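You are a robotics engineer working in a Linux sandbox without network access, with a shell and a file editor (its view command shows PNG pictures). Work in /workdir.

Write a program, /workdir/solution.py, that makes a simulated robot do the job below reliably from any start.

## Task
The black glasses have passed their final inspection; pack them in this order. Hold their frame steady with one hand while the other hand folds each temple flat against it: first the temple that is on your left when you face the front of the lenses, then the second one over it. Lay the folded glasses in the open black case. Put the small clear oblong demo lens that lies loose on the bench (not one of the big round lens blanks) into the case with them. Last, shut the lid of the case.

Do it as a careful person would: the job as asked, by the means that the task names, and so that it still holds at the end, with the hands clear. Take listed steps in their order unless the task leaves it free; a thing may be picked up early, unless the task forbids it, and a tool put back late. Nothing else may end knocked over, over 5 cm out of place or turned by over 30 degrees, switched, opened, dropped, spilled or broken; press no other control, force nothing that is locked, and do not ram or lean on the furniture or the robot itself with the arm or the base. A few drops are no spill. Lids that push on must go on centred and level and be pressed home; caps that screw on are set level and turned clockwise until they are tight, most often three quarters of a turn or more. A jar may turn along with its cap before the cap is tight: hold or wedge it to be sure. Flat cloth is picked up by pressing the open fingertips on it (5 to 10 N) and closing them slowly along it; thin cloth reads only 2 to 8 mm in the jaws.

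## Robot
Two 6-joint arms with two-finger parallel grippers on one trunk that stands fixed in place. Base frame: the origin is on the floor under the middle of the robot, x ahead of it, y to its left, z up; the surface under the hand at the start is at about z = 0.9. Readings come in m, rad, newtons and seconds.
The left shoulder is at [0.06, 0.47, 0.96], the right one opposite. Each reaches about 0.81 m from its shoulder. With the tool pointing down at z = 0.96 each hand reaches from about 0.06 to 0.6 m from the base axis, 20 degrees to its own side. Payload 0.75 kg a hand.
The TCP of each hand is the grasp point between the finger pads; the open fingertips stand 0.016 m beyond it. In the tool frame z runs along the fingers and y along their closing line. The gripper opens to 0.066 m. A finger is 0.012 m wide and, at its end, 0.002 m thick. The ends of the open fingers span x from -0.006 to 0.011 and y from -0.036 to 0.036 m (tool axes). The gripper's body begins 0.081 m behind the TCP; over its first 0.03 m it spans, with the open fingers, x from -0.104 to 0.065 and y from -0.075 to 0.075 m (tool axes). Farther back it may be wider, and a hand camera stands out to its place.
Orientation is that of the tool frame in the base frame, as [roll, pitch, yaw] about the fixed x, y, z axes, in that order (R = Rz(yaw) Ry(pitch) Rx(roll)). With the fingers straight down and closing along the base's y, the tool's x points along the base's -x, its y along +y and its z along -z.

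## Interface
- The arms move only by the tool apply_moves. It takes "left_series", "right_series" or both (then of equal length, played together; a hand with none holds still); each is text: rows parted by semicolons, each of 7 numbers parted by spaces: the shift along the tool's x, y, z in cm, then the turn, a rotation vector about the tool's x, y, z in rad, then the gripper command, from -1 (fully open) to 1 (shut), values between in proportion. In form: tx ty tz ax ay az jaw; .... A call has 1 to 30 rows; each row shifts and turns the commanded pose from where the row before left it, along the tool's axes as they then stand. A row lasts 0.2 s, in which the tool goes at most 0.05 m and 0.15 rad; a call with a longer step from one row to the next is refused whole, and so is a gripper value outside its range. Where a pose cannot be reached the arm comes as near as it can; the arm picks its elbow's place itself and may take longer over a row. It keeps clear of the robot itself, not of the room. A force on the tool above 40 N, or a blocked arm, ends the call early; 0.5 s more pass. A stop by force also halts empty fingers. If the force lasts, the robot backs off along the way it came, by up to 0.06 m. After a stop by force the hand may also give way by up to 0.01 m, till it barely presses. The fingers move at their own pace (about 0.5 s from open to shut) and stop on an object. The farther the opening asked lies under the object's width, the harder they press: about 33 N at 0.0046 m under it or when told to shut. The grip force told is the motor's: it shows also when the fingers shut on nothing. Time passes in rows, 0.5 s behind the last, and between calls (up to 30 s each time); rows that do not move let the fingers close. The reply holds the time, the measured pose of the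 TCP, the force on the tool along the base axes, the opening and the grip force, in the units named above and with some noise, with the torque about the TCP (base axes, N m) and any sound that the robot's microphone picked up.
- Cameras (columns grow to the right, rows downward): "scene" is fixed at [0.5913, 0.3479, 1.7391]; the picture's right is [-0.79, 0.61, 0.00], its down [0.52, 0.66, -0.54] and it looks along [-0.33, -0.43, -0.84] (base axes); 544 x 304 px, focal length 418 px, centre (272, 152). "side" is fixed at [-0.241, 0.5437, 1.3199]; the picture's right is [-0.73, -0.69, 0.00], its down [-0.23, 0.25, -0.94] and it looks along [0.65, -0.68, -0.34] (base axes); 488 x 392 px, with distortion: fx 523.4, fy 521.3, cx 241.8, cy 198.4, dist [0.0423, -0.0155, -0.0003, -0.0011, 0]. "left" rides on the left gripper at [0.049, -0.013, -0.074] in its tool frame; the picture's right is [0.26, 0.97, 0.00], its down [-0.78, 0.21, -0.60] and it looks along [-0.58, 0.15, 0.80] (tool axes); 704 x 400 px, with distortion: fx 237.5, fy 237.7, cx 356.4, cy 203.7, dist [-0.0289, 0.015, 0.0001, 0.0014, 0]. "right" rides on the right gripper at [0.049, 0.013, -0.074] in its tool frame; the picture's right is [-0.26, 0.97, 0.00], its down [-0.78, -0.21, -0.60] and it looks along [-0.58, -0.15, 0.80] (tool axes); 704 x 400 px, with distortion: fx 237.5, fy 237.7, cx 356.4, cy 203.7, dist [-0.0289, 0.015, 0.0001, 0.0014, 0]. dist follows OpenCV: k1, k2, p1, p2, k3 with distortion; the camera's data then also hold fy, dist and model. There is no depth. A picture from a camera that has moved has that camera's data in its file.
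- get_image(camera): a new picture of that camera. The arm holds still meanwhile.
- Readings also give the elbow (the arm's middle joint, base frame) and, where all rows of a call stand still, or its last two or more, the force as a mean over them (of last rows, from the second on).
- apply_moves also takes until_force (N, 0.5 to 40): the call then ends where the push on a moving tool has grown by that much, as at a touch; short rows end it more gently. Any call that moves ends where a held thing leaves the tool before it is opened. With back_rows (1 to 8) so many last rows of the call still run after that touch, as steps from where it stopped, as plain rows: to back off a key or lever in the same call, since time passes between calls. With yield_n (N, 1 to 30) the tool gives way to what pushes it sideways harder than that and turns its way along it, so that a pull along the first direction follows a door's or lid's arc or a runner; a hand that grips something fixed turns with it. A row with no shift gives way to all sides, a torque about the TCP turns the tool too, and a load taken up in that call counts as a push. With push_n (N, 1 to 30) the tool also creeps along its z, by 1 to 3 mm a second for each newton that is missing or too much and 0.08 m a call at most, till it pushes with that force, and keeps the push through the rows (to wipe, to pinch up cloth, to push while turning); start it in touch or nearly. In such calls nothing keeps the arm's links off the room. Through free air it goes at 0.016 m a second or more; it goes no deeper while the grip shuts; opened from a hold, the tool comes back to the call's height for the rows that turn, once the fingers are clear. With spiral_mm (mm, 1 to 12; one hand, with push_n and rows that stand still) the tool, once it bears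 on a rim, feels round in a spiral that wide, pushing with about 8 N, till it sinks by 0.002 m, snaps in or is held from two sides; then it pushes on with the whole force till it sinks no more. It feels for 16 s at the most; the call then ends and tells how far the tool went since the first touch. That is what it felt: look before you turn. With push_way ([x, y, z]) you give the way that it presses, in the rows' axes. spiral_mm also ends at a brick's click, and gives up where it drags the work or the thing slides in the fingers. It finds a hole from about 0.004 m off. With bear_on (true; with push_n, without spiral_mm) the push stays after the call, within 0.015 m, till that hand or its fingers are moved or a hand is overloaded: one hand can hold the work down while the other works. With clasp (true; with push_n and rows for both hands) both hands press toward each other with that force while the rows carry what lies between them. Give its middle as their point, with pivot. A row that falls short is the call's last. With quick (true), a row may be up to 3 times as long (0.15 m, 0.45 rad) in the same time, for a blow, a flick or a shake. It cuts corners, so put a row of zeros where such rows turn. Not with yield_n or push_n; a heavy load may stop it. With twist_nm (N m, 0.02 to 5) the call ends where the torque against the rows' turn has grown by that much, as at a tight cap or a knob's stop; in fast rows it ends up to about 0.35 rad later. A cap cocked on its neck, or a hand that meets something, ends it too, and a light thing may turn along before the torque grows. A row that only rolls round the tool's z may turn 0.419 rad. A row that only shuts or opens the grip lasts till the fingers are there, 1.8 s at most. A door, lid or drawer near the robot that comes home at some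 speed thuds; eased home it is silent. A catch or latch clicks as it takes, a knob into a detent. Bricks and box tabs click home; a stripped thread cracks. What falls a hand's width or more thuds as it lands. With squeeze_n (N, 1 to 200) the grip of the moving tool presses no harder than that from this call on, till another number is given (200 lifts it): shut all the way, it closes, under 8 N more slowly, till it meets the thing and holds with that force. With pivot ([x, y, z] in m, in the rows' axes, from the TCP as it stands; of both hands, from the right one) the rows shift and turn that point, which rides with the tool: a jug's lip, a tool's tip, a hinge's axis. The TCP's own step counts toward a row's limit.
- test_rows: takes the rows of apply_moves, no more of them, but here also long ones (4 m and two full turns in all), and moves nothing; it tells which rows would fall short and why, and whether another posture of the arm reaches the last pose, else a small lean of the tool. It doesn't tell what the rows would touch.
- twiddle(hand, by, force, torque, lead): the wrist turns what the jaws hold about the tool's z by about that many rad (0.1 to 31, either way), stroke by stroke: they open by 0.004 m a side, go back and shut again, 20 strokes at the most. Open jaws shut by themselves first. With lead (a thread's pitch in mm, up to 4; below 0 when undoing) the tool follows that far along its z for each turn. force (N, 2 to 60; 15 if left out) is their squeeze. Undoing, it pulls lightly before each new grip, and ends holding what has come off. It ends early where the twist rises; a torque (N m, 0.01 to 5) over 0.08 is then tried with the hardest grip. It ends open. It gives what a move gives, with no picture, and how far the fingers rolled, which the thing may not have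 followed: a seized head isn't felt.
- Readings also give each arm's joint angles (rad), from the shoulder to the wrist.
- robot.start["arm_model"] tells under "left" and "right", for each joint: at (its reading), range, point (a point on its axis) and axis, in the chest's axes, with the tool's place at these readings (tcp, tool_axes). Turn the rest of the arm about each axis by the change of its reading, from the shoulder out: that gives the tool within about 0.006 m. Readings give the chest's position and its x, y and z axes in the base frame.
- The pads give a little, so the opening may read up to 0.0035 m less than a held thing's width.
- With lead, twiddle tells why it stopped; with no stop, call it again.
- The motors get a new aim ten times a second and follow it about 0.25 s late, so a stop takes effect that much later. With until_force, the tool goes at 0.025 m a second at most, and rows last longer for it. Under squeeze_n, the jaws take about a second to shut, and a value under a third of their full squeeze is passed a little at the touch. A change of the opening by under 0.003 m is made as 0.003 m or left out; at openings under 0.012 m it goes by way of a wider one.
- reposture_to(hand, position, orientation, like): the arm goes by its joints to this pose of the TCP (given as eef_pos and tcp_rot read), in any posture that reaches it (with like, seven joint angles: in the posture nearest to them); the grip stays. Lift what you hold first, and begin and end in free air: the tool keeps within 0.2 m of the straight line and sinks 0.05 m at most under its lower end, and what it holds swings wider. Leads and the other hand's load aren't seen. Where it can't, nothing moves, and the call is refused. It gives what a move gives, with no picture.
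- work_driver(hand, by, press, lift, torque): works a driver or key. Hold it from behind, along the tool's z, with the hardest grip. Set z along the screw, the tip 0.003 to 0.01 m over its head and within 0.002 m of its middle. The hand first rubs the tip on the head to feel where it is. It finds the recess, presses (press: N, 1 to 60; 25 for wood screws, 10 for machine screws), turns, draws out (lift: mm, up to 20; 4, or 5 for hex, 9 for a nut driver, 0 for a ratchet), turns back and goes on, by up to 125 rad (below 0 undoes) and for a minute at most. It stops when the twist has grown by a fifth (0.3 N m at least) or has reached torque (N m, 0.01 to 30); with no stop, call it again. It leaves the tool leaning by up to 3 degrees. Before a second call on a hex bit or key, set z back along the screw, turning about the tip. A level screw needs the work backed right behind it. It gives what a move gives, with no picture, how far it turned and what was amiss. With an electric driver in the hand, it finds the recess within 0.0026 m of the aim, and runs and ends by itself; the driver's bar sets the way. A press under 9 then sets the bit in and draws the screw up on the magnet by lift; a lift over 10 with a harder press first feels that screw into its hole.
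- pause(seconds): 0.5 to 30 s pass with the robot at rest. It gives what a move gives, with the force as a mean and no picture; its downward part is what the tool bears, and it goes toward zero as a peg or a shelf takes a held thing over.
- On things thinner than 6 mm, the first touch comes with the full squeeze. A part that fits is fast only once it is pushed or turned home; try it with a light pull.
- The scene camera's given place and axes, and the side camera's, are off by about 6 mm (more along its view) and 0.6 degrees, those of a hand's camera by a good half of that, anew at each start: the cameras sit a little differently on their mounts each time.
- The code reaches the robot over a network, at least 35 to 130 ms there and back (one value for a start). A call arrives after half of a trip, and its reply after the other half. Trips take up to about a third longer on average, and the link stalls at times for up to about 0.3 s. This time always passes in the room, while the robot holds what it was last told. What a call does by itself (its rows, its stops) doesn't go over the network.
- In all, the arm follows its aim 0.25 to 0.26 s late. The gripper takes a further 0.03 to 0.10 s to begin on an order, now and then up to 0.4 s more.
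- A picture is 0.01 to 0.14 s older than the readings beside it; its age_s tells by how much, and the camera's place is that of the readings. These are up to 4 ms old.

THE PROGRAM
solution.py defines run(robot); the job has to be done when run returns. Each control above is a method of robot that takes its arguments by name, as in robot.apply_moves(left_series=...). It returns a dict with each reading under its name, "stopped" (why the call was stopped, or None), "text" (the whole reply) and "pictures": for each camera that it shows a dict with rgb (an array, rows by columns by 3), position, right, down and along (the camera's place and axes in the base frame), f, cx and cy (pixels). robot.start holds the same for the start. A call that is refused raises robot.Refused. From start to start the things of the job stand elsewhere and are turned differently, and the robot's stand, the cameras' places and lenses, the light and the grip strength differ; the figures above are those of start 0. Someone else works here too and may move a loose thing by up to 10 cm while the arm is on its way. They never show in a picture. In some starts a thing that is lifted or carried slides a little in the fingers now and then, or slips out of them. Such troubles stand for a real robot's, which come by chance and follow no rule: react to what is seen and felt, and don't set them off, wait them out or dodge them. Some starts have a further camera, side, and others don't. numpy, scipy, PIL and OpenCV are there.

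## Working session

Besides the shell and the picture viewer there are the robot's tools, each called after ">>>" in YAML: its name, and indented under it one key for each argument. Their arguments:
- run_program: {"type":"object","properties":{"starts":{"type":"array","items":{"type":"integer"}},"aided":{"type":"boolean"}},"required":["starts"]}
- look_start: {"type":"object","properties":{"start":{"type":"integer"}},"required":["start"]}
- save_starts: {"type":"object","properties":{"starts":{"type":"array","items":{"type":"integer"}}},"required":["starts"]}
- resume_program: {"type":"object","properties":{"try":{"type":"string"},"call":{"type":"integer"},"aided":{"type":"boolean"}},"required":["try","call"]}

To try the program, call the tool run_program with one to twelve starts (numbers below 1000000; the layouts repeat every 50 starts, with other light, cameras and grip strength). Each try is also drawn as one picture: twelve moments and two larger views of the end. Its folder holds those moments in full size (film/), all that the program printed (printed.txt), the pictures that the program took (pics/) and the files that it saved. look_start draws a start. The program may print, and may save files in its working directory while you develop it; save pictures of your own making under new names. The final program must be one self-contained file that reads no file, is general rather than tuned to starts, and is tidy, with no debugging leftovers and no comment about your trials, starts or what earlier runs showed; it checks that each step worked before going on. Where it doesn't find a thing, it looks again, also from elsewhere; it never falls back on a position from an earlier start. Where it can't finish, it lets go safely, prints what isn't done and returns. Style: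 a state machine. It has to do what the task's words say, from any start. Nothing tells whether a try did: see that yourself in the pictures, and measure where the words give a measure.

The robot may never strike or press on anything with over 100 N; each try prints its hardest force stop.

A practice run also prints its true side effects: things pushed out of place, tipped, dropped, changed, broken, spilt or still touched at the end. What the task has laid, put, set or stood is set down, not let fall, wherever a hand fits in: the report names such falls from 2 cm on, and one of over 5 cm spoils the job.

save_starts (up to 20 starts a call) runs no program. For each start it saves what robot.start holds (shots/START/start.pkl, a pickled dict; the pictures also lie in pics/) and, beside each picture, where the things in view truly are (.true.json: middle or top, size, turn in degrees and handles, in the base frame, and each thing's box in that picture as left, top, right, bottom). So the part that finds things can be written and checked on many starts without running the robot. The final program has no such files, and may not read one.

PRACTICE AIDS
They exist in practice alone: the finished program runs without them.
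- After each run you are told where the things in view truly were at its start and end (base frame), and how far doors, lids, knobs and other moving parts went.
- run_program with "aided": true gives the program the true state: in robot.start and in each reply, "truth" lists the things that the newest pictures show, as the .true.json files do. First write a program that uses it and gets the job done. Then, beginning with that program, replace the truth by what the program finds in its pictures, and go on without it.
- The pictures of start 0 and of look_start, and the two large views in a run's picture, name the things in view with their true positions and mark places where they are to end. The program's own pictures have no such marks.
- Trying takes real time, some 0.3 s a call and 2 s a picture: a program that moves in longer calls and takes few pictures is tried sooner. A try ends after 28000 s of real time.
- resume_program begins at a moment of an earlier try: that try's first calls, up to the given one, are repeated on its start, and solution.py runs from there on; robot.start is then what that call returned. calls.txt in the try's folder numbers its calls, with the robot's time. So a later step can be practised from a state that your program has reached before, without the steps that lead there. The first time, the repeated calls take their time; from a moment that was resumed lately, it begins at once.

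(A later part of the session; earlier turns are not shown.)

>>> run_program:
  starts: [100,102,104,106,109,111,113,115,117,120]
  aided: true

```text
start 100: the program ran to its end; ended at 350 s after 224 calls; force stops 0; side effects: none; picture: runs/035_start100/film.png
truly, at the start (base frame, m): glasses middle [0.298, -0.034, 0.918], turned -123.0 degrees; left temple middle [0.396, -0.014, 0.907], turned to 0.0 degrees (shut 0.0, open 89.0); right temple middle [0.32, -0.131, 0.907], turned to 0.0 degrees (shut 0.0, open 89.0); black glasses case top [0.423, 0.155, 0.903], turned 46.0 degrees; demo lens middle [0.364, -0.273, 0.902], turned -154.0 degrees; glasses case middle [0.422, 0.156, 0.915], turned 46.0 degrees; black case lid middle [0.368, 0.209, 0.946], turned to 138.0 degrees (shut 0.0, open 138.0); spray button middle [0.57, 0.064, 0.982], slid to -0.0 (shut 0.0, open 0.005); lens envelope middle [0.547, -0.12, 0.9], turned -91.0 degrees; lens envelope middle [0.548, -0.028, 0.9], turned -92.0 degrees; lens spray middle [0.57, 0.064, 0.938], turned -90.0 degrees; lid middle [0.656, 0.0, 1.037], turned -82.0 degrees; rinse bottle middle [0.656, 0.0, 0.97], turned -82.0 degrees; precision screwdriver middle [0.609, 0.022, 0.904], turned -29.0 degrees
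truly, at the end (base frame, m): glasses middle [0.429, 0.142, 0.921], turned 44.0 degrees; left temple middle [0.421, 0.148, 0.91], turned to 89.0 degrees (shut 0.0, open 89.0); right temple middle [0.421, 0.154, 0.91], turned to 85.1 degrees (shut 0.0, open 89.0); black glasses case top [0.422, 0.153, 0.903], turned 46.0 degrees; demo lens middle [0.408, 0.163, 0.908], turned -136.0 degrees; glasses case middle [0.421, 0.154, 0.915], turned 46.0 degrees; black case lid middle [0.422, 0.154, 0.944], turned to 0.2 degrees (shut 0.0, open 138.0); order card middle [0.541, -0.517, 1.148], turned -89.0 degrees; lens cloth middle [0.362, -0.625, 0.901], its own corners [[0.35, -0.551, 0.903], [0.298, -0.665, 0.902], [0.373, -0.697, 0.903], [0.423, -0.584, 0.9]], 97% lying open; paper towel middle [0.467, 0.591, 0.902], its own corners [[0.383, 0.703, 0.904], [0.374, 0.485, 0.901], [0.55, 0.477, 0.9], [0.56, 0.696, 0.9]], 100% lying open; used lens block middle [0.434, -0.655, 0.904], turned -90.0 degrees; lens envelope middle [0.547, -0.12, 0.9], turned -91.0 degrees
truly, parts that move: left temple turns from 0 (shut) to 89 (open) degrees: 0 at the start, 0 to 89 on the way, 89 at the end; right temple turns from 0 (shut) to 89 (open) degrees: 0 at the start, 0 to 85.2 on the way, 85.1 at the end; black case lid turns from 0 (shut) to 138 (open) degrees: 138 at the start, 0.2 to 138 on the way, 0.2 at the end; spray button slides from 0 (shut) to 5 (open) mm: -0 at the start, -0 to -0 on the way, -0 at the end; pliers handle turns from 0 (shut) to 30 (open) degrees: 0 at the start, 0 to 0 on the way, 0 at the end
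STOW_LENS: injected drop
RECOVER: lost track of the demo lens: slipped out of the fingers
The glasses and the lens are packed.

start 102: the program ran to its end; ended at 332 s after 202 calls; force stops 0; side effects: demo lens was dropped, not set down; picture: runs/035_start102/film.png
truly, at the start (base frame, m): glasses middle [0.389, -0.043, 0.918], turned 88.0 degrees; left temple middle [0.315, -0.111, 0.907], turned to 0.0 degrees (shut 0.0, open 89.0); right temple middle [0.32, 0.029, 0.907], turned to 0.0 degrees (shut 0.0, open 89.0); black glasses case top [0.454, 0.134, 0.903], turned 48.0 degrees; demo lens middle [0.346, -0.166, 0.902], turned 147.0 degrees; glasses case middle [0.453, 0.135, 0.915], turned 48.0 degrees; black case lid middle [0.396, 0.185, 0.946], turned to 138.0 degrees (shut 0.0, open 138.0); spray button middle [0.57, 0.114, 0.982], slid to -0.0 (shut 0.0, open 0.005); lens envelope middle [0.547, -0.07, 0.9], turned -92.0 degrees; lens spray middle [0.57, 0.114, 0.938], turned -90.0 degrees; lens envelope middle [0.548, 0.022, 0.9], turned -92.0 degrees; lid middle [0.656, 0.05, 1.037], turned -82.0 degrees; precision screwdriver middle [0.609, 0.072, 0.904], turned -29.0 degrees
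truly, at the end (base frame, m): glasses middle [0.445, 0.137, 0.921], turned -132.0 degrees; left temple middle [0.454, 0.131, 0.91], turned to 89.0 degrees (shut 0.0, open 89.0); right temple middle [0.454, 0.125, 0.91], turned to 85.2 degrees (shut 0.0, open 89.0); black glasses case top [0.454, 0.134, 0.903], turned 48.0 degrees; demo lens middle [0.447, 0.167, 0.919], turned -139.0 degrees; glasses case middle [0.453, 0.135, 0.915], turned 48.0 degrees; black case lid middle [0.396, 0.185, 0.946], turned to 138.0 degrees (shut 0.0, open 138.0); lens cloth middle [0.362, -0.575, 0.901], its own corners [[0.35, -0.501, 0.903], [0.298, -0.615, 0.902], [0.373, -0.647, 0.903], [0.422, -0.534, 0.9]], 97% lying open; order card middle [0.541, -0.467, 1.148], turned -89.0 degrees; paper towel middle [0.467, 0.64, 0.902], its own corners [[0.383, 0.753, 0.904], [0.374, 0.535, 0.901], [0.551, 0.527, 0.9], [0.56, 0.746, 0.9]], 100% lying open; spray button middle [0.57, 0.114, 0.982], slid to -0.0 (shut 0.0, open 0.005); lens spray middle [0.57, 0.114, 0.938], turned -90.0 degrees
truly, parts that move: left temple turns from 0 (shut) to 89 (open) degrees: 0 at the start, 0 to 89 on the way, 89 at the end; right temple turns from 0 (shut) to 89 (open) degrees: 0 at the start, 0 to 85.2 on the way, 85.2 at the end; black case lid turns from 0 (shut) to 138 (open) degrees: 138 at the start, 138 to 138 on the way, 138 at the end; spray button slides from 0 (shut) to 5 (open) mm: -0 at the start, -0 to -0 on the way, -0 at the end; pliers handle turns from 0 (shut) to 30 (open) degrees: 0 at the start, 0 to 0 on the way, 0 at the end
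STOW_LENS: injected drop
RECOVER: lost track of the demo lens: slipped out of the fingers
TAKE_LENS: there is no clear way to take the demo lens
TAKE_LENS: there is no clear way to take the demo lens
TAKE_LENS: there is no clear way to take the demo lens
TAKE_LENS: there is no clear way to take the demo lens
TAKE_LENS: there is no clear way to take the demo lens
TAKE_LENS: there is no clear way to take the demo lens
Not done: packing the demo lens, shutting the lid.

start 104: the program ran to its end; ended at 368 s after 204 calls; force stops 0; side effects: none; picture: runs/035_start104/film.png
truly, at the start (base frame, m): glasses middle [0.364, -0.103, 0.918], turned -48.0 degrees; left temple middle [0.37, -0.004, 0.907], turned to 0.0 degrees (shut 0.0, open 89.0); right temple middle [0.464, -0.108, 0.907], turned to 0.0 degrees (shut 0.0, open 89.0); black glasses case top [0.39, 0.138, 0.903], turned -89.0 degrees; demo lens middle [0.427, -0.267, 0.902], turned -18.0 degrees; glasses case middle [0.392, 0.138, 0.915], turned -89.0 degrees; black case lid middle [0.467, 0.139, 0.946], turned to 138.0 degrees (shut 0.0, open 138.0); spray button middle [0.62, 0.064, 0.982], slid to -0.0 (shut 0.0, open 0.005); lens spray middle [0.62, 0.064, 0.938], turned -90.0 degrees; lens envelope middle [0.597, -0.12, 0.9], turned -92.0 degrees; lens envelope middle [0.598, -0.028, 0.9], turned -92.0 degrees
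truly, at the end (base frame, m): glasses middle [0.401, 0.138, 0.921], turned 87.0 degrees; left temple middle [0.39, 0.137, 0.91], turned to 89.0 degrees (shut 0.0, open 89.0); right temple middle [0.386, 0.141, 0.91], turned to 85.2 degrees (shut 0.0, open 89.0); black glasses case top [0.387, 0.136, 0.903], turned -89.0 degrees; demo lens middle [0.374, 0.136, 0.911], turned -90.0 degrees; glasses case middle [0.389, 0.137, 0.915], turned -89.0 degrees; black case lid middle [0.388, 0.136, 0.944], turned to 0.2 degrees (shut 0.0, open 138.0); lens cloth middle [0.412, -0.625, 0.901], its own corners [[0.4, -0.551, 0.903], [0.348, -0.665, 0.902], [0.423, -0.697, 0.903], [0.472, -0.584, 0.9]], 97% lying open; order card middle [0.591, -0.517, 1.148], turned -89.0 degrees; paper towel middle [0.517, 0.59, 0.902], its own corners [[0.433, 0.703, 0.904], [0.424, 0.485, 0.901], [0.601, 0.477, 0.9], [0.61, 0.696, 0.9]], 100% lying open
truly, parts that move: left temple turns from 0 (shut) to 89 (open) degrees: 0 at the start, 0 to 89 on the way, 89 at the end; right temple turns from 0 (shut) to 89 (open) degrees: 0 at the start, 0 to 85.3 on the way, 85.2 at the end; black case lid turns from 0 (shut) to 138 (open) degrees: 138 at the start, 0.2 to 138 on the way, 0.2 at the end; spray button slides from 0 (shut) to 5 (open) mm: -0 at the start, -0 to -0 on the way, -0 at the end; pliers handle turns from 0 (shut) to 30 (open) degrees: 0 at the start, 0 to 0 on the way, 0 at the end
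STOW_LENS: injected drop
RECOVER: lost track of the demo lens: slipped out of the fingers
The glasses and the lens are packed.

start 106: the program ran to its end; ended at 328 s after 186 calls; force stops 0; side effects: demo lens was dropped, not set down; picture: runs/035_start106/film.png
truly, at the start (base frame, m): glasses middle [0.352, -0.039, 0.918], turned -82.0 degrees; left temple middle [0.412, 0.041, 0.907], turned to 0.0 degrees (shut 0.0, open 89.0); right temple middle [0.433, -0.098, 0.907], turned to 0.0 degrees (shut 0.0, open 89.0); black glasses case top [0.36, 0.207, 0.903], turned 129.0 degrees; demo lens middle [0.427, -0.152, 0.902], turned -3.0 degrees; glasses case middle [0.359, 0.206, 0.915], turned 129.0 degrees; black case lid middle [0.3, 0.159, 0.946], turned to 138.0 degrees (shut 0.0, open 138.0); spray button middle [0.62, 0.164, 0.982], slid to -0.0 (shut 0.0, open 0.005); lens spray middle [0.62, 0.164, 0.938], turned -90.0 degrees; lens envelope middle [0.598, 0.072, 0.9], turned -92.0 degrees; lens envelope middle [0.597, -0.02, 0.9], turned -92.0 degrees; lid middle [0.706, 0.1, 1.037], turned -82.0 degrees; precision screwdriver middle [0.659, 0.122, 0.904], turned -29.0 degrees
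truly, at the end (base frame, m): glasses middle [0.369, 0.217, 0.921], turned 129.0 degrees; left temple middle [0.362, 0.209, 0.91], turned to 89.0 degrees (shut 0.0, open 89.0); right temple middle [0.356, 0.21, 0.91], turned to 85.2 degrees (shut 0.0, open 89.0); black glasses case top [0.363, 0.21, 0.903], turned 129.0 degrees; demo lens middle [0.352, 0.195, 0.911], turned -52.0 degrees; glasses case middle [0.362, 0.209, 0.915], turned 129.0 degrees; black case lid middle [0.362, 0.209, 0.944], turned to 0.2 degrees (shut 0.0, open 138.0); lens cloth middle [0.412, -0.525, 0.901], its own corners [[0.4, -0.451, 0.903], [0.348, -0.565, 0.902], [0.423, -0.597, 0.903], [0.472, -0.484, 0.9]], 97% lying open; order card middle [0.591, -0.417, 1.148], turned -89.0 degrees; used lens block middle [0.484, -0.555, 0.904], turned -90.0 degrees; spray button middle [0.62, 0.164, 0.982], slid to -0.0 (shut 0.0, open 0.005)
truly, parts that move: left temple turns from 0 (shut) to 89 (open) degrees: 0 at the start, 0 to 89 on the way, 89 at the end; right temple turns from 0 (shut) to 89 (open) degrees: 0 at the start, 0 to 85.2 on the way, 85.2 at the end; black case lid turns from 0 (shut) to 138 (open) degrees: 138 at the start, 0.2 to 138 on the way, 0.2 at the end; spray button slides from 0 (shut) to 5 (open) mm: -0 at the start, -0 to -0 on the way, -0 at the end; pliers handle turns from 0 (shut) to 30 (open) degrees: 0 at the start, 0 to 0 on the way, 0 at the end
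STOW_LENS: injected drop
RECOVER: lost track of the demo lens: slipped out of the fingers
The glasses and the lens are packed.

start 109: the program ran to its end; ended at 298 s after 169 calls; force stops 0; side effects: demo lens was dropped, not set down; picture: runs/035_start109/film.png
truly, at the start (base frame, m): glasses middle [0.321, -0.02, 0.918], turned -78.0 degrees; left temple middle [0.375, 0.064, 0.907], turned to 0.0 degrees (shut 0.0, open 89.0); right temple middle [0.406, -0.073, 0.907], turned to 0.0 degrees (shut 0.0, open 89.0); black glasses case top [0.431, 0.261, 0.903], turned 68.0 degrees; demo lens middle [0.428, -0.222, 0.902], turned -41.0 degrees; glasses case middle [0.43, 0.261, 0.915], turned 68.0 degrees; black case lid middle [0.359, 0.29, 0.946], turned to 138.0 degrees (shut 0.0, open 138.0); spray button middle [0.62, 0.164, 0.982], slid to -0.0 (shut 0.0, open 0.005); lens spray middle [0.62, 0.164, 0.938], turned -90.0 degrees; lens envelope middle [0.597, -0.02, 0.9], turned -92.0 degrees; lens envelope middle [0.598, 0.072, 0.9], turned -92.0 degrees; lid middle [0.706, 0.1, 1.037], turned -82.0 degrees
truly, at the end (base frame, m): glasses middle [0.439, 0.258, 0.921], turned 68.0 degrees; left temple middle [0.428, 0.26, 0.91], turned to 89.0 degrees (shut 0.0, open 89.0); right temple middle [0.426, 0.266, 0.91], turned to 85.1 degrees (shut 0.0, open 89.0); black glasses case top [0.432, 0.261, 0.903], turned 68.0 degrees; demo lens middle [0.422, 0.269, 0.919], turned 5.0 degrees; glasses case middle [0.43, 0.261, 0.915], turned 68.0 degrees; black case lid middle [0.431, 0.261, 0.944], turned to 0.2 degrees (shut 0.0, open 138.0); lens cloth middle [0.412, -0.525, 0.901], its own corners [[0.4, -0.451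, 0.903], [0.348, -0.565, 0.902], [0.423, -0.597, 0.903], [0.472, -0.484, 0.9]], 97% lying open; order card middle [0.591, -0.417, 1.148], turned -89.0 degrees; used lens block middle [0.484, -0.555, 0.904], turned -90.0 degrees
truly, parts that move: left temple turns from 0 (shut) to 89 (open) degrees: 0 at the start, 0 to 89 on the way, 89 at the end; right temple turns from 0 (shut) to 89 (open) degrees: 0 at the start, 0 to 85.2 on the way, 85.1 at the end; black case lid turns from 0 (shut) to 138 (open) degrees: 138 at the start, 0.2 to 138 on the way, 0.2 at the end; spray button slides from 0 (shut) to 5 (open) mm: -0 at the start, -0 to -0 on the way, -0 at the end; pliers handle turns from 0 (shut) to 30 (open) degrees: 0 at the start, 0 to 0 on the way, 0 at the end; edger window slides from 0 (shut) to 200 (open) mm: -0 at the start, -0 to -0 on the way, -0 at the end
STOW_LENS: injected drop
RECOVER: lost track of the demo lens: slipped out of the fingers
The glasses and the lens are packed.

start 111: the program ran to its end; ended at 352 s after 211 calls; force stops 0; side effects: none; picture: runs/035_start111/film.png
truly, at the start (base frame, m): glasses middle [0.424, -0.037, 0.918], turned -95.0 degrees; left temple middle [0.501, 0.026, 0.907], turned to 0.0 degrees (shut 0.0, open 89.0); right temple middle [0.488, -0.113, 0.907], turned to 0.0 degrees (shut 0.0, open 89.0); black glasses case top [0.507, 0.305, 0.903], turned -8.0 degrees; demo lens middle [0.532, -0.277, 0.902], turned -110.0 degrees; glasses case middle [0.507, 0.307, 0.915], turned -8.0 degrees; black case lid middle [0.518, 0.382, 0.946], turned to 138.0 degrees (shut 0.0, open 138.0)
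truly, at the end (base frame, m): glasses middle [0.507, 0.315, 0.921], turned 175.0 degrees; left temple middle [0.508, 0.304, 0.91], turned to 89.0 degrees (shut 0.0, open 89.0); right temple middle [0.503, 0.3, 0.91], turned to 85.2 degrees (shut 0.0, open 89.0); black glasses case top [0.508, 0.305, 0.903], turned -7.0 degrees; demo lens middle [0.532, -0.277, 0.902], turned -110.0 degrees; glasses case middle [0.508, 0.307, 0.915], turned -7.0 degrees; black case lid middle [0.518, 0.382, 0.946], turned to 138.0 degrees (shut 0.0, open 138.0); lens cloth middle [0.462, -0.575, 0.901], its own corners [[0.45, -0.501, 0.903], [0.398, -0.615, 0.902], [0.473, -0.647, 0.903], [0.523, -0.534, 0.9]], 97% lying open; order card middle [0.641, -0.467, 1.148], turned -89.0 degrees
truly, parts that move: left temple turns from 0 (shut) to 89 (open) degrees: 0 at the start, 0 to 89 on the way, 89 at the end; right temple turns from 0 (shut) to 89 (open) degrees: 0 at the start, 0 to 85.2 on the way, 85.2 at the end; black case lid turns from 0 (shut) to 138 (open) degrees: 138 at the start, 138 to 138 on the way, 138 at the end; spray button slides from 0 (shut) to 5 (open) mm: -0 at the start, -0 to -0 on the way, -0 at the end; pliers handle turns from 0 (shut) to 30 (open) degrees: 0 at the start, 0 to 0 on the way, 0 at the end; edger window slides from 0 (shut) to 200 (open) mm: -0 at the start, -0 to -0 on the way, -0 at the end
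STOW_GLASSES: a move was cut short: None
TAKE_GLASSES: there is no clear way to take the glasses
TAKE_GLASSES: there is no clear way to take the glasses
TAKE_GLASSES: there is no clear way to take the glasses
TAKE_GLASSES: there is no clear way to take the glasses
TAKE_GLASSES: there is no clear way to take the glasses
TAKE_GLASSES: there is no clear way to take the glasses
Not done: folding and packing the glasses, packing the demo lens, shutting the lid.

start 113: the program ran to its end; ended at 422 s after 242 calls; force stops 0; side effects: none; picture: runs/035_start113/film.png
truly, at the start (base frame, m): glasses middle [0.291, -0.03, 0.918], turned -105.0 degrees; left temple middle [0.378, 0.018, 0.907], turned to 0.0 degrees (shut 0.0, open 89.0); right temple middle [0.341, -0.116, 0.907], turned to 0.0 degrees (shut 0.0, open 89.0); black glasses case top [0.44, 0.222, 0.903], turned -137.0 degrees; demo lens middle [0.38, -0.287, 0.902], turned 13.0 degrees; glasses case middle [0.441, 0.221, 0.915], turned -137.0 degrees; black case lid middle [0.493, 0.166, 0.946], turned to 138.0 degrees (shut 0.0, open 138.0); spray button middle [0.57, 0.114, 0.982], slid to -0.0 (shut 0.0, open 0.005); lens envelope middle [0.547, -0.07, 0.9], turned -91.0 degrees; lens spray middle [0.57, 0.114, 0.938], turned -90.0 degrees; lens envelope middle [0.548, 0.022, 0.9], turned -92.0 degrees; lid middle [0.656, 0.05, 1.037], turned -82.0 degrees; precision screwdriver middle [0.609, 0.072, 0.904], turned -29.0 degrees
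truly, at the end (base frame, m): glasses middle [0.426, 0.235, 0.921], turned -137.0 degrees; left temple middle [0.435, 0.229, 0.91], turned to 89.0 degrees (shut 0.0, open 89.0); right temple middle [0.435, 0.223, 0.91], turned to 85.2 degrees (shut 0.0, open 89.0); black glasses case top [0.434, 0.228, 0.903], turned -136.0 degrees; demo lens middle [0.445, 0.215, 0.908], turned 41.0 degrees; glasses case middle [0.435, 0.227, 0.915], turned -136.0 degrees; black case lid middle [0.435, 0.228, 0.944], turned to 0.2 degrees (shut 0.0, open 138.0); lens cloth middle [0.362, -0.575, 0.901], its own corners [[0.35, -0.501, 0.903], [0.298, -0.615, 0.902], [0.373, -0.647, 0.903], [0.423, -0.534, 0.9]], 97% lying open; order card middle [0.541, -0.467, 1.148], turned -89.0 degrees; used lens block middle [0.434, -0.605, 0.904], turned -90.0 degrees; paper towel middle [0.467, 0.641, 0.902], its own corners [[0.383, 0.753, 0.904], [0.374, 0.535, 0.901], [0.55, 0.527, 0.9], [0.56, 0.746, 0.9]], 100% lying open; spray button middle [0.57, 0.114, 0.982], slid to -0.0 (shut 0.0, open 0.005); lens spray middle [0.57, 0.114, 0.938], turned -90.0 degrees
truly, parts that move: left temple turns from 0 (shut) to 89 (open) degrees: 0 at the start, 0 to 89 on the way, 89 at the end; right temple turns from 0 (shut) to 89 (open) degrees: 0 at the start, 0 to 85.2 on the way, 85.2 at the end; black case lid turns from 0 (shut) to 138 (open) degrees: 138 at the start, 0.2 to 138 on the way, 0.2 at the end; spray button slides from 0 (shut) to 5 (open) mm: -0 at the start, -0 to -0 on the way, -0 at the end; pliers handle turns from 0 (shut) to 30 (open) degrees: 0 at the start, 0 to 0 on the way, 0 at the end
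STOW_LENS: injected drop
RECOVER: lost track of the demo lens: slipped out of the fingers
The glasses and the lens are packed.

start 115: the program ran to its end; ended at 351 s after 199 calls; force stops 0; side effects: demo lens was dropped, not set down; picture: runs/035_start115/film.png
truly, at the start (base frame, m): glasses middle [0.492, -0.064, 0.918], turned 107.0 degrees; left temple middle [0.444, -0.152, 0.907], turned to 0.0 degrees (shut 0.0, open 89.0); right temple middle [0.404, -0.017, 0.907], turned to 0.0 degrees (shut 0.0, open 89.0); black glasses case top [0.507, 0.21, 0.903], turned -92.0 degrees; demo lens middle [0.414, -0.197, 0.902], turned 173.0 degrees; glasses case middle [0.509, 0.21, 0.915], turned -92.0 degrees; black case lid middle [0.584, 0.207, 0.946], turned to 138.0 degrees (shut 0.0, open 138.0); spray button middle [0.62, 0.064, 0.982], slid to -0.0 (shut 0.0, open 0.005); lens envelope middle [0.597, -0.12, 0.9], turned -92.0 degrees; lens spray middle [0.62, 0.064, 0.938], turned -90.0 degrees; lens envelope middle [0.598, -0.028, 0.9], turned -92.0 degrees
truly, at the end (base frame, m): glasses middle [0.527, 0.208, 0.921], turned 87.0 degrees; left temple middle [0.516, 0.207, 0.91], turned to 89.0 degrees (shut 0.0, open 89.0); right temple middle [0.512, 0.211, 0.91], turned to 85.2 degrees (shut 0.0, open 89.0); black glasses case top [0.512, 0.212, 0.903], turned -95.0 degrees; demo lens middle [0.499, 0.211, 0.91], turned 91.0 degrees; glasses case middle [0.513, 0.211, 0.915], turned -95.0 degrees; black case lid middle [0.513, 0.211, 0.944], turned to 0.2 degrees (shut 0.0, open 138.0); lens cloth middle [0.412, -0.625, 0.901], its own corners [[0.4, -0.551, 0.903], [0.348, -0.665, 0.902], [0.423, -0.697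, 0.903], [0.472, -0.584, 0.9]], 97% lying open; order card middle [0.591, -0.517, 1.148], turned -89.0 degrees; paper towel middle [0.517, 0.59, 0.902], its own corners [[0.433, 0.703, 0.904], [0.424, 0.485, 0.901], [0.601, 0.477, 0.9], [0.61, 0.696, 0.9]], 100% lying open
truly, parts that move: left temple turns from 0 (shut) to 89 (open) degrees: 0 at the start, 0 to 89 on the way, 89 at the end; right temple turns from 0 (shut) to 89 (open) degrees: 0 at the start, 0 to 85.2 on the way, 85.2 at the end; black case lid turns from 0 (shut) to 138 (open) degrees: 138 at the start, 0.2 to 138 on the way, 0.2 at the end; spray button slides from 0 (shut) to 5 (open) mm: -0 at the start, -0 to -0 on the way, -0 at the end; pliers handle turns from 0 (shut) to 30 (open) degrees: 0 at the start, 0 to 0 on the way, 0 at the end; edger start button slides from 0 (shut) to 2 (open) mm: -0 at the start, -0 to -0 on the way, -0 at the end; edger window slides from 0 (shut) to 200 (open) mm: -0 at the start, -0 to -0 on the way, -0 at the end
STOW_LENS: injected drop
RECOVER: lost track of the demo lens: slipped out of the fingers
The glasses and the lens are packed.

start 117: the program ran to its end; ended at 379 s after 209 calls; force stops 0; side effects: none; picture: runs/035_start117/film.png
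truly, at the start (base frame, m): glasses middle [0.438, -0.128, 0.918], turned 127.0 degrees; left temple middle [0.423, -0.227, 0.907], turned to 0.0 degrees (shut 0.0, open 89.0); right temple middle [0.339, -0.114, 0.907], turned to 0.0 degrees (shut 0.0, open 89.0); black glasses case top [0.369, 0.095, 0.903], turned -1.0 degrees; demo lens middle [0.37, -0.327, 0.902], turned 53.0 degrees; glasses case middle [0.369, 0.097, 0.915], turned -1.0 degrees; black case lid middle [0.371, 0.172, 0.946], turned to 138.0 degrees (shut 0.0, open 138.0); spray button middle [0.57, 0.014, 0.982], slid to -0.0 (shut 0.0, open 0.005); lens envelope middle [0.547, -0.17, 0.9], turned -91.0 degrees; lens envelope middle [0.548, -0.078, 0.9], turned -92.0 degrees; lens spray middle [0.57, 0.014, 0.938], turned -90.0 degrees; lid middle [0.656, -0.05, 1.037], turned -82.0 degrees; rinse bottle middle [0.656, -0.05, 0.97], turned -82.0 degrees; precision screwdriver middle [0.609, -0.028, 0.904], turned -29.0 degrees; backing strip middle [0.634, -0.296, 0.9], turned -94.0 degrees; pliers middle [0.633, -0.272, 0.905], turned -106.0 degrees
truly, at the end (base frame, m): glasses middle [0.385, 0.127, 0.921], turned 5.0 degrees; left temple middle [0.382, 0.137, 0.91], turned to 89.0 degrees (shut 0.0, open 89.0); right temple middle [0.386, 0.142, 0.91], turned to 85.0 degrees (shut 0.0, open 89.0); black glasses case top [0.38, 0.138, 0.903], turned 3.0 degrees; demo lens middle [0.385, 0.156, 0.908], turned 3.0 degrees; glasses case middle [0.38, 0.139, 0.915], turned 3.0 degrees; black case lid middle [0.38, 0.139, 0.944], turned to 0.2 degrees (shut 0.0, open 138.0); paper towel middle [0.467, 0.541, 0.902], its own corners [[0.383, 0.653, 0.904], [0.374, 0.435, 0.901], [0.55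, 0.427, 0.9], [0.56, 0.646, 0.9]], 100% lying open; order card middle [0.541, -0.567, 1.148], turned -89.0 degrees; lens cloth middle [0.362, -0.675, 0.901], its own corners [[0.35, -0.601, 0.903], [0.298, -0.715, 0.902], [0.373, -0.747, 0.903], [0.423, -0.634, 0.9]], 97% lying open; lens envelope middle [0.547, -0.17, 0.9], turned -91.0 degrees; edger window middle [0.621, 0.547, 1.207], slid to -0.0 (shut 0.0, open 0.2); backing strip middle [0.634, -0.296, 0.9], turned -94.0 degrees
truly, parts that move: left temple turns from 0 (shut) to 89 (open) degrees: 0 at the start, 0 to 89 on the way, 89 at the end; right temple turns from 0 (shut) to 89 (open) degrees: 0 at the start, 0 to 85.2 on the way, 85 at the end; black case lid turns from 0 (shut) to 138 (open) degrees: 138 at the start, 0.2 to 138 on the way, 0.2 at the end; spray button slides from 0 (shut) to 5 (open) mm: -0 at the start, -0 to -0 on the way, -0 at the end; pliers handle turns from 0 (shut) to 30 (open) degrees: 0 at the start, 0 to 0 on the way, 0 at the end; edger window slides from 0 (shut) to 200 (open) mm: -0 at the start, -0 to -0 on the way, -0 at the end
STOW_GLASSES: lost track of the case: seen elsewhere
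STOW_LENS: injected drop
RECOVER: lost track of the demo lens: slipped out of the fingers
The glasses and the lens are packed.

start 120: the program ran to its end; ended at 468 s after 272 calls; force stops 0; side effects: none; picture: runs/035_start120/film.png
truly, at the start (base frame, m): glasses middle [0.371, -0.027, 0.918], turned -46.0 degrees; left temple middle [0.374, 0.073, 0.907], turned to 0.0 degrees (shut 0.0, open 89.0); right temple middle [0.471, -0.028, 0.907], turned to 0.0 degrees (shut 0.0, open 89.0); black glasses case top [0.512, 0.16, 0.903], turned 169.0 degrees; demo lens middle [0.43, -0.227, 0.902], turned -114.0 degrees; glasses case middle [0.512, 0.158, 0.915], turned 169.0 degrees; black case lid middle [0.498, 0.084, 0.946], turned to 138.0 degrees (shut 0.0, open 138.0); order card middle [0.591, -0.517, 1.148], turned -89.0 degrees; lens cloth middle [0.412, -0.625, 0.901], its own corners [[0.4, -0.551, 0.903], [0.348, -0.665, 0.902], [0.423, -0.697, 0.903], [0.473, -0.584, 0.9]], 97% lying open; used lens block middle [0.484, -0.655, 0.904], turned -90.0 degrees; spray button middle [0.62, 0.064, 0.982], slid to -0.0 (shut 0.0, open 0.005); lens spray middle [0.62, 0.064, 0.938], turned -90.0 degrees; lens envelope middle [0.598, -0.028, 0.9], turned -92.0 degrees
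truly, at the end (base frame, m): glasses middle [0.51, 0.146, 0.921], turned -8.0 degrees; left temple middle [0.51, 0.157, 0.91], turned to 88.9 degrees (shut 0.0, open 89.0); right temple middle [0.515, 0.161, 0.91], turned to 85.0 degrees (shut 0.0, open 89.0); demo lens middle [0.511, 0.174, 0.909], turned -12.0 degrees; glasses case middle [0.512, 0.159, 0.915], turned 171.0 degrees; black case lid middle [0.512, 0.16, 0.944], turned to 0.2 degrees (shut 0.0, open 138.0); lens cloth middle [0.412, -0.625, 0.901], its own corners [[0.4, -0.551, 0.903], [0.348, -0.665, 0.902], [0.423, -0.697, 0.903], [0.473, -0.584, 0.9]], 97% lying open; paper towel middle [0.517, 0.591, 0.902], its own corners [[0.433, 0.703, 0.904], [0.424, 0.485, 0.901], [0.6, 0.477, 0.9], [0.61, 0.696, 0.9]], 100% lying open
truly, parts that move: left temple turns from 0 (shut) to 89 (open) degrees: 0 at the start, 0 to 89 on the way, 88.9 at the end; right temple turns from 0 (shut) to 89 (open) degrees: 0 at the start, 0 to 85.1 on the way, 85 at the end; black case lid turns from 0 (shut) to 138 (open) degrees: 138 at the start, 0.2 to 138 on the way, 0.2 at the end; spray button slides from 0 (shut) to 5 (open) mm: -0 at the start, -0 to -0 on the way, -0 at the end; pliers handle turns from 0 (shut) to 30 (open) degrees: 0 at the start, 0 to 0 on the way, 0 at the end
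TAKE_GLASSES: a move was cut short: stopped in row 4 (left hand): the held thing left the tool; the commanded pose is now the measured one
RECOVER: lost track of the glasses: slipped out of the fingers
TAKE_LENS: lost track of the demo lens: seen elsewhere
STOW_LENS: injected drop
RECOVER: lost track of the demo lens: slipped out of the fingers
The glasses and the lens are packed.
```

```bash
cd /workdir/dev; ls; cat mk.sh; cat parts/p8_job*
```

```text
V0.pkl
V3.pkl
V8.pkl
apex.py
ba.py
cal.py
common.py
ed.py
errfit.py
fit_case.py
fit_case2.py
fit_gl.py
fit_lens.py
fitg.py
gl0.npy
gl8.npy
gp.npy
grip.py
hull.py
kin.py
lagfit.py
lib.py
m.png
m2.png
mk.sh
ortho_case.py
parts
parts_v0
parts_v1
parts_v2
parts_v3
parts_v4
parts_v5
probe1.py
probe2.py
probe3.py
probe4.py
probe5.py
probe6.py
probe_common.py
room.py
room0.pkl
sheet.py
spy.py
station.py
station2.py
sum.sh
survey_design.py
t_c.py
t_calls.py
t_dbg.py
t_fall.py
t_fit.py
t_fold.py
t_force.py
t_grips.py
t_in.py
t_lensrank.py
t_lid.py
t_lidreach.py
t_map.py
t_pack.py
t_plan.py
t_real.py
t_search.py
t_slide.py
t_slide2.py
t_slide3.py
t_slide_data.py
t_slips.py
t_survey.py
t_survey2.py
t_survey3.py
t_temple.py
t_temple_data.py
t_tip.py
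t_x.py
tr.sh
vol.py
x_back.py
x_brisk.py
x_drop.py
x_lens.py
x_lens2.py
x_lid.py
#!/bin/bash
# mk.sh [run call [exp.py]] : traced build;  mk.sh final : the clean program
cd /workdir/dev
if [ "$1" = final ]; then cat parts/p* > ../solution.py; else cat parts/p* spy.py $3 > ../solution.py; [ -n "$2" ] && echo "RESUME=('$1',$2)" >> ../solution.py; fi
python3 -m py_compile ../solution.py


# ---------------------------------------------------------------- the job

class State(enum.Enum):
    SURVEY = enum.auto()
    TAKE_GLASSES = enum.auto()
    FOLD_FIRST = enum.auto()
    FOLD_SECOND = enum.auto()
    STOW_GLASSES = enum.auto()
    TAKE_LENS = enum.auto()
    STOW_LENS = enum.auto()
    RAISE_LID = enum.auto()
    SHUT_LID = enum.auto()
    RIGHT_CASE = enum.auto()
    SET_DOWN = enum.auto()
    RECOVER = enum.auto()
    LOOK_AGAIN = enum.auto()
    FINISH = enum.auto()
    DONE = enum.auto()


class Job:
    """The state machine. Each state is a method that does its step and returns the next state."""

    VISITS = {State.SURVEY: 2, State.SHUT_LID: 5, State.LOOK_AGAIN: 5, State.RECOVER: 30}  # allowed; 12 for any other state

    def __init__(self, robot):
        self.robot = robot
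        self.body = Body(robot)
        self.hands = Hands(self.body)
        self.errand = None   # what the latest thing was taken for
        self.station = None  # where the glasses are being held for folding

    @property
    def plan(self):
        return self.hands.plan

    def run(self):
        state, visits = State.SURVEY, collections.Counter()
        while state is not State.DONE:
            visits[state] += 1
            if visits[state] > self.VISITS.get(state, 12):
                state = State.FINISH
            try:
                state = getattr(self, state.name.lower())()
            except (Setback, self.robot.Refused) as trouble:
                print(f"{state.name}: {trouble}")
                state = State.LOOK_AGAIN if isinstance(trouble, Blocked) else State.RECOVER

    def next_step(self):
        """The state that follows from how things stand."""
        plan = self.plan
        case = plan.things[Case]
        due = next((kind for kind in (Glasses, Lens) if kind not in plan.packed), None)
        for load in plan.held.values():
            spot = self.errand.spot
            if case.tipped or type(load) is not due or spot and (load.ready or not spot.ready):
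                return State.SET_DOWN
            if not load.ready:
                return State.FOLD_SECOND if load.folded(LEFT_TEMPLE) else State.FOLD_FIRST
            return State.STOW_GLASSES if due is Glasses else State.STOW_LENS
        if case.tipped:
            return State.RIGHT_CASE
        if due:
            return State.TAKE_GLASSES if due is Glasses else State.TAKE_LENS
        if self.hands.shut:
            return State.FINISH
        return State.RAISE_LID if case.angles[0] > rad(92) else State.SHUT_LID

    def survey(self):
        self.hands.survey()
        return State.RECOVER if self.plan.missing else self.next_step()

    def take(self, kind):
        self.errand, self.station = self.plan.errand(self.plan.things[kind]), None
        self.hands.pick(self.errand.arm, kind, self.errand.grip)
        return self.next_step()

    def take_glasses(self):
        return self.take(Glasses)

    def take_lens(self):
        return self.take(Lens)

    def set_down(self):
        arm = self.errand.arm
        self.hands.park(self.body.other(arm))
        self.hands.set_down(arm, self.plan.free_spot(arm, self.errand.spot))
        return self.next_step()

    def fold(self, temple):
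        """Fold a temple where the last one went well, or else at a new station."""
        holder, plan = self.errand.arm, self.plan
        station, self.station = self.station, None
        if station is None:
            station = plan.station(holder, plan.held[holder])[0]
            if station is None:
                return State.SET_DOWN
            self.hands.park(self.body.other(holder))
            self.hands.travel(holder, holder.solve(station @ inverse(plan.held[holder].pose)))
        if self.hands.refit_load(holder, self.body.look(holder)):
            raise Setback("the glasses have slid in the fingers")
        plan.handicap(holder, station, 1)
        self.hands.fold(holder, temple)
        plan.handicap(holder, station, -1)
        self.station = station
        return self.next_step()

    def fold_first(self):
        return self.fold(LEFT_TEMPLE)

    def fold_second(self):
        return self.fold(RIGHT_TEMPLE)

    def stow(self):
        """Lay the load in the case, or down again if the grip does not suit the case."""
        arm, plan = self.errand.arm, self.plan
        if plan.stowage(arm, plan.held[arm], -0.004)[0] is not None:
            self.hands.refit_load(arm, self.hands.inspect(arm, Case, 2)[-1])
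        berth = plan.stowage(arm, plan.held[arm], -0.004)[0]
        if berth is None:
            return State.SET_DOWN
        self.hands.stow(arm, *berth)
        self.hands.check_packed(arm)
        return self.next_step()

    stow_glasses = stow_lens = stow

    def right_case(self):
        """Bring a case that has tipped onto its lid back onto its bottom."""
        self.hands.push(self.plan.rim_sweep)
        self.plan.note(self.plan.things[Case].standing(Case.OPEN))
        self.hands.measure_lid()
        return self.next_step()

    def raise_lid(self):
        """Turn the lid past upright in the fingers: a push on it as it lies back would only shove the case."""
        now = self.plan.things[Case].angles[0]
        goals = [(rad(76), 0.0), (rad(82), 0.0), (rad(88), 0.0), (rad(88), 0.025)]
        goals += [(now - stroke, 0.0) for stroke in rad([35, 20]) if now - stroke > rad(88)]
        turning = self.plan.lid_turn(goals)
        if turning is None:
            if now < rad(102):
                return State.SHUT_LID
            raise Blocked("there is no clear grip on the lid")
        self.hands.turn_lid(*turning)
        self.hands.measure_lid()
        return self.next_step()

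    def shut_lid(self):
        self.hands.push(self.plan.lid_sweep)
        self.hands.measure_lid(pushed=True)
        return self.next_step()

    def recover(self):
        """Get the hands clear, find what has gone from its place, and go on from there."""
        hands = self.hands
        if self.plan is None:
            return State.SURVEY
        for arm in self.body.arms[::-1]:
            hands.draw_back(arm)
        for arm in list(self.plan.held):
            hands.refit_load(arm, self.body.look(arm))
        for kind in (Case, Glasses, Lens):
            if kind in self.plan.missing:
                hands.find(kind)
        return self.next_step()

    def look_again(self):
        """Map the bench round the things from close by, and make do with a narrower margin."""
        room = self.plan.room
        room.margin = max(room.margin - 0.004, 0.0)
        for thing in list(self.plan.things.values()):
            if type(thing) not in self.plan.packed:
                room.carve(self.hands.look_round(self.hands.nearest(thing.middle()), thing.points(), 3))
        room.leave_out(self.plan.things.values())
        return State.RECOVER

    def finish(self):
        """Let go of what is still held, take the hands away, and say what is left undone."""
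        undone = self.undone()
        for arm in self.body.arms[::-1] if self.plan else ():
            try:
                if arm in self.plan.held:
                    self.hands.set_down(arm, self.plan.free_spot(arm))
                self.hands.park(arm)
            except (Setback, self.robot.Refused) as trouble:
                print(f"FINISH: {trouble}")
        print("Not done: " + ", ".join(undone) + "." if undone else "The glasses and the lens are packed.")
        return State.DONE

    def undone(self):
        packed = self.plan.packed if self.plan else ()
        steps = {"folding and packing the glasses": Glasses in packed, "packing the demo lens": Lens in packed,
                 "shutting the lid": self.hands.shut}
        return [step for step, done in steps.items() if not done]


def run(robot):
    Job(robot).run()
```

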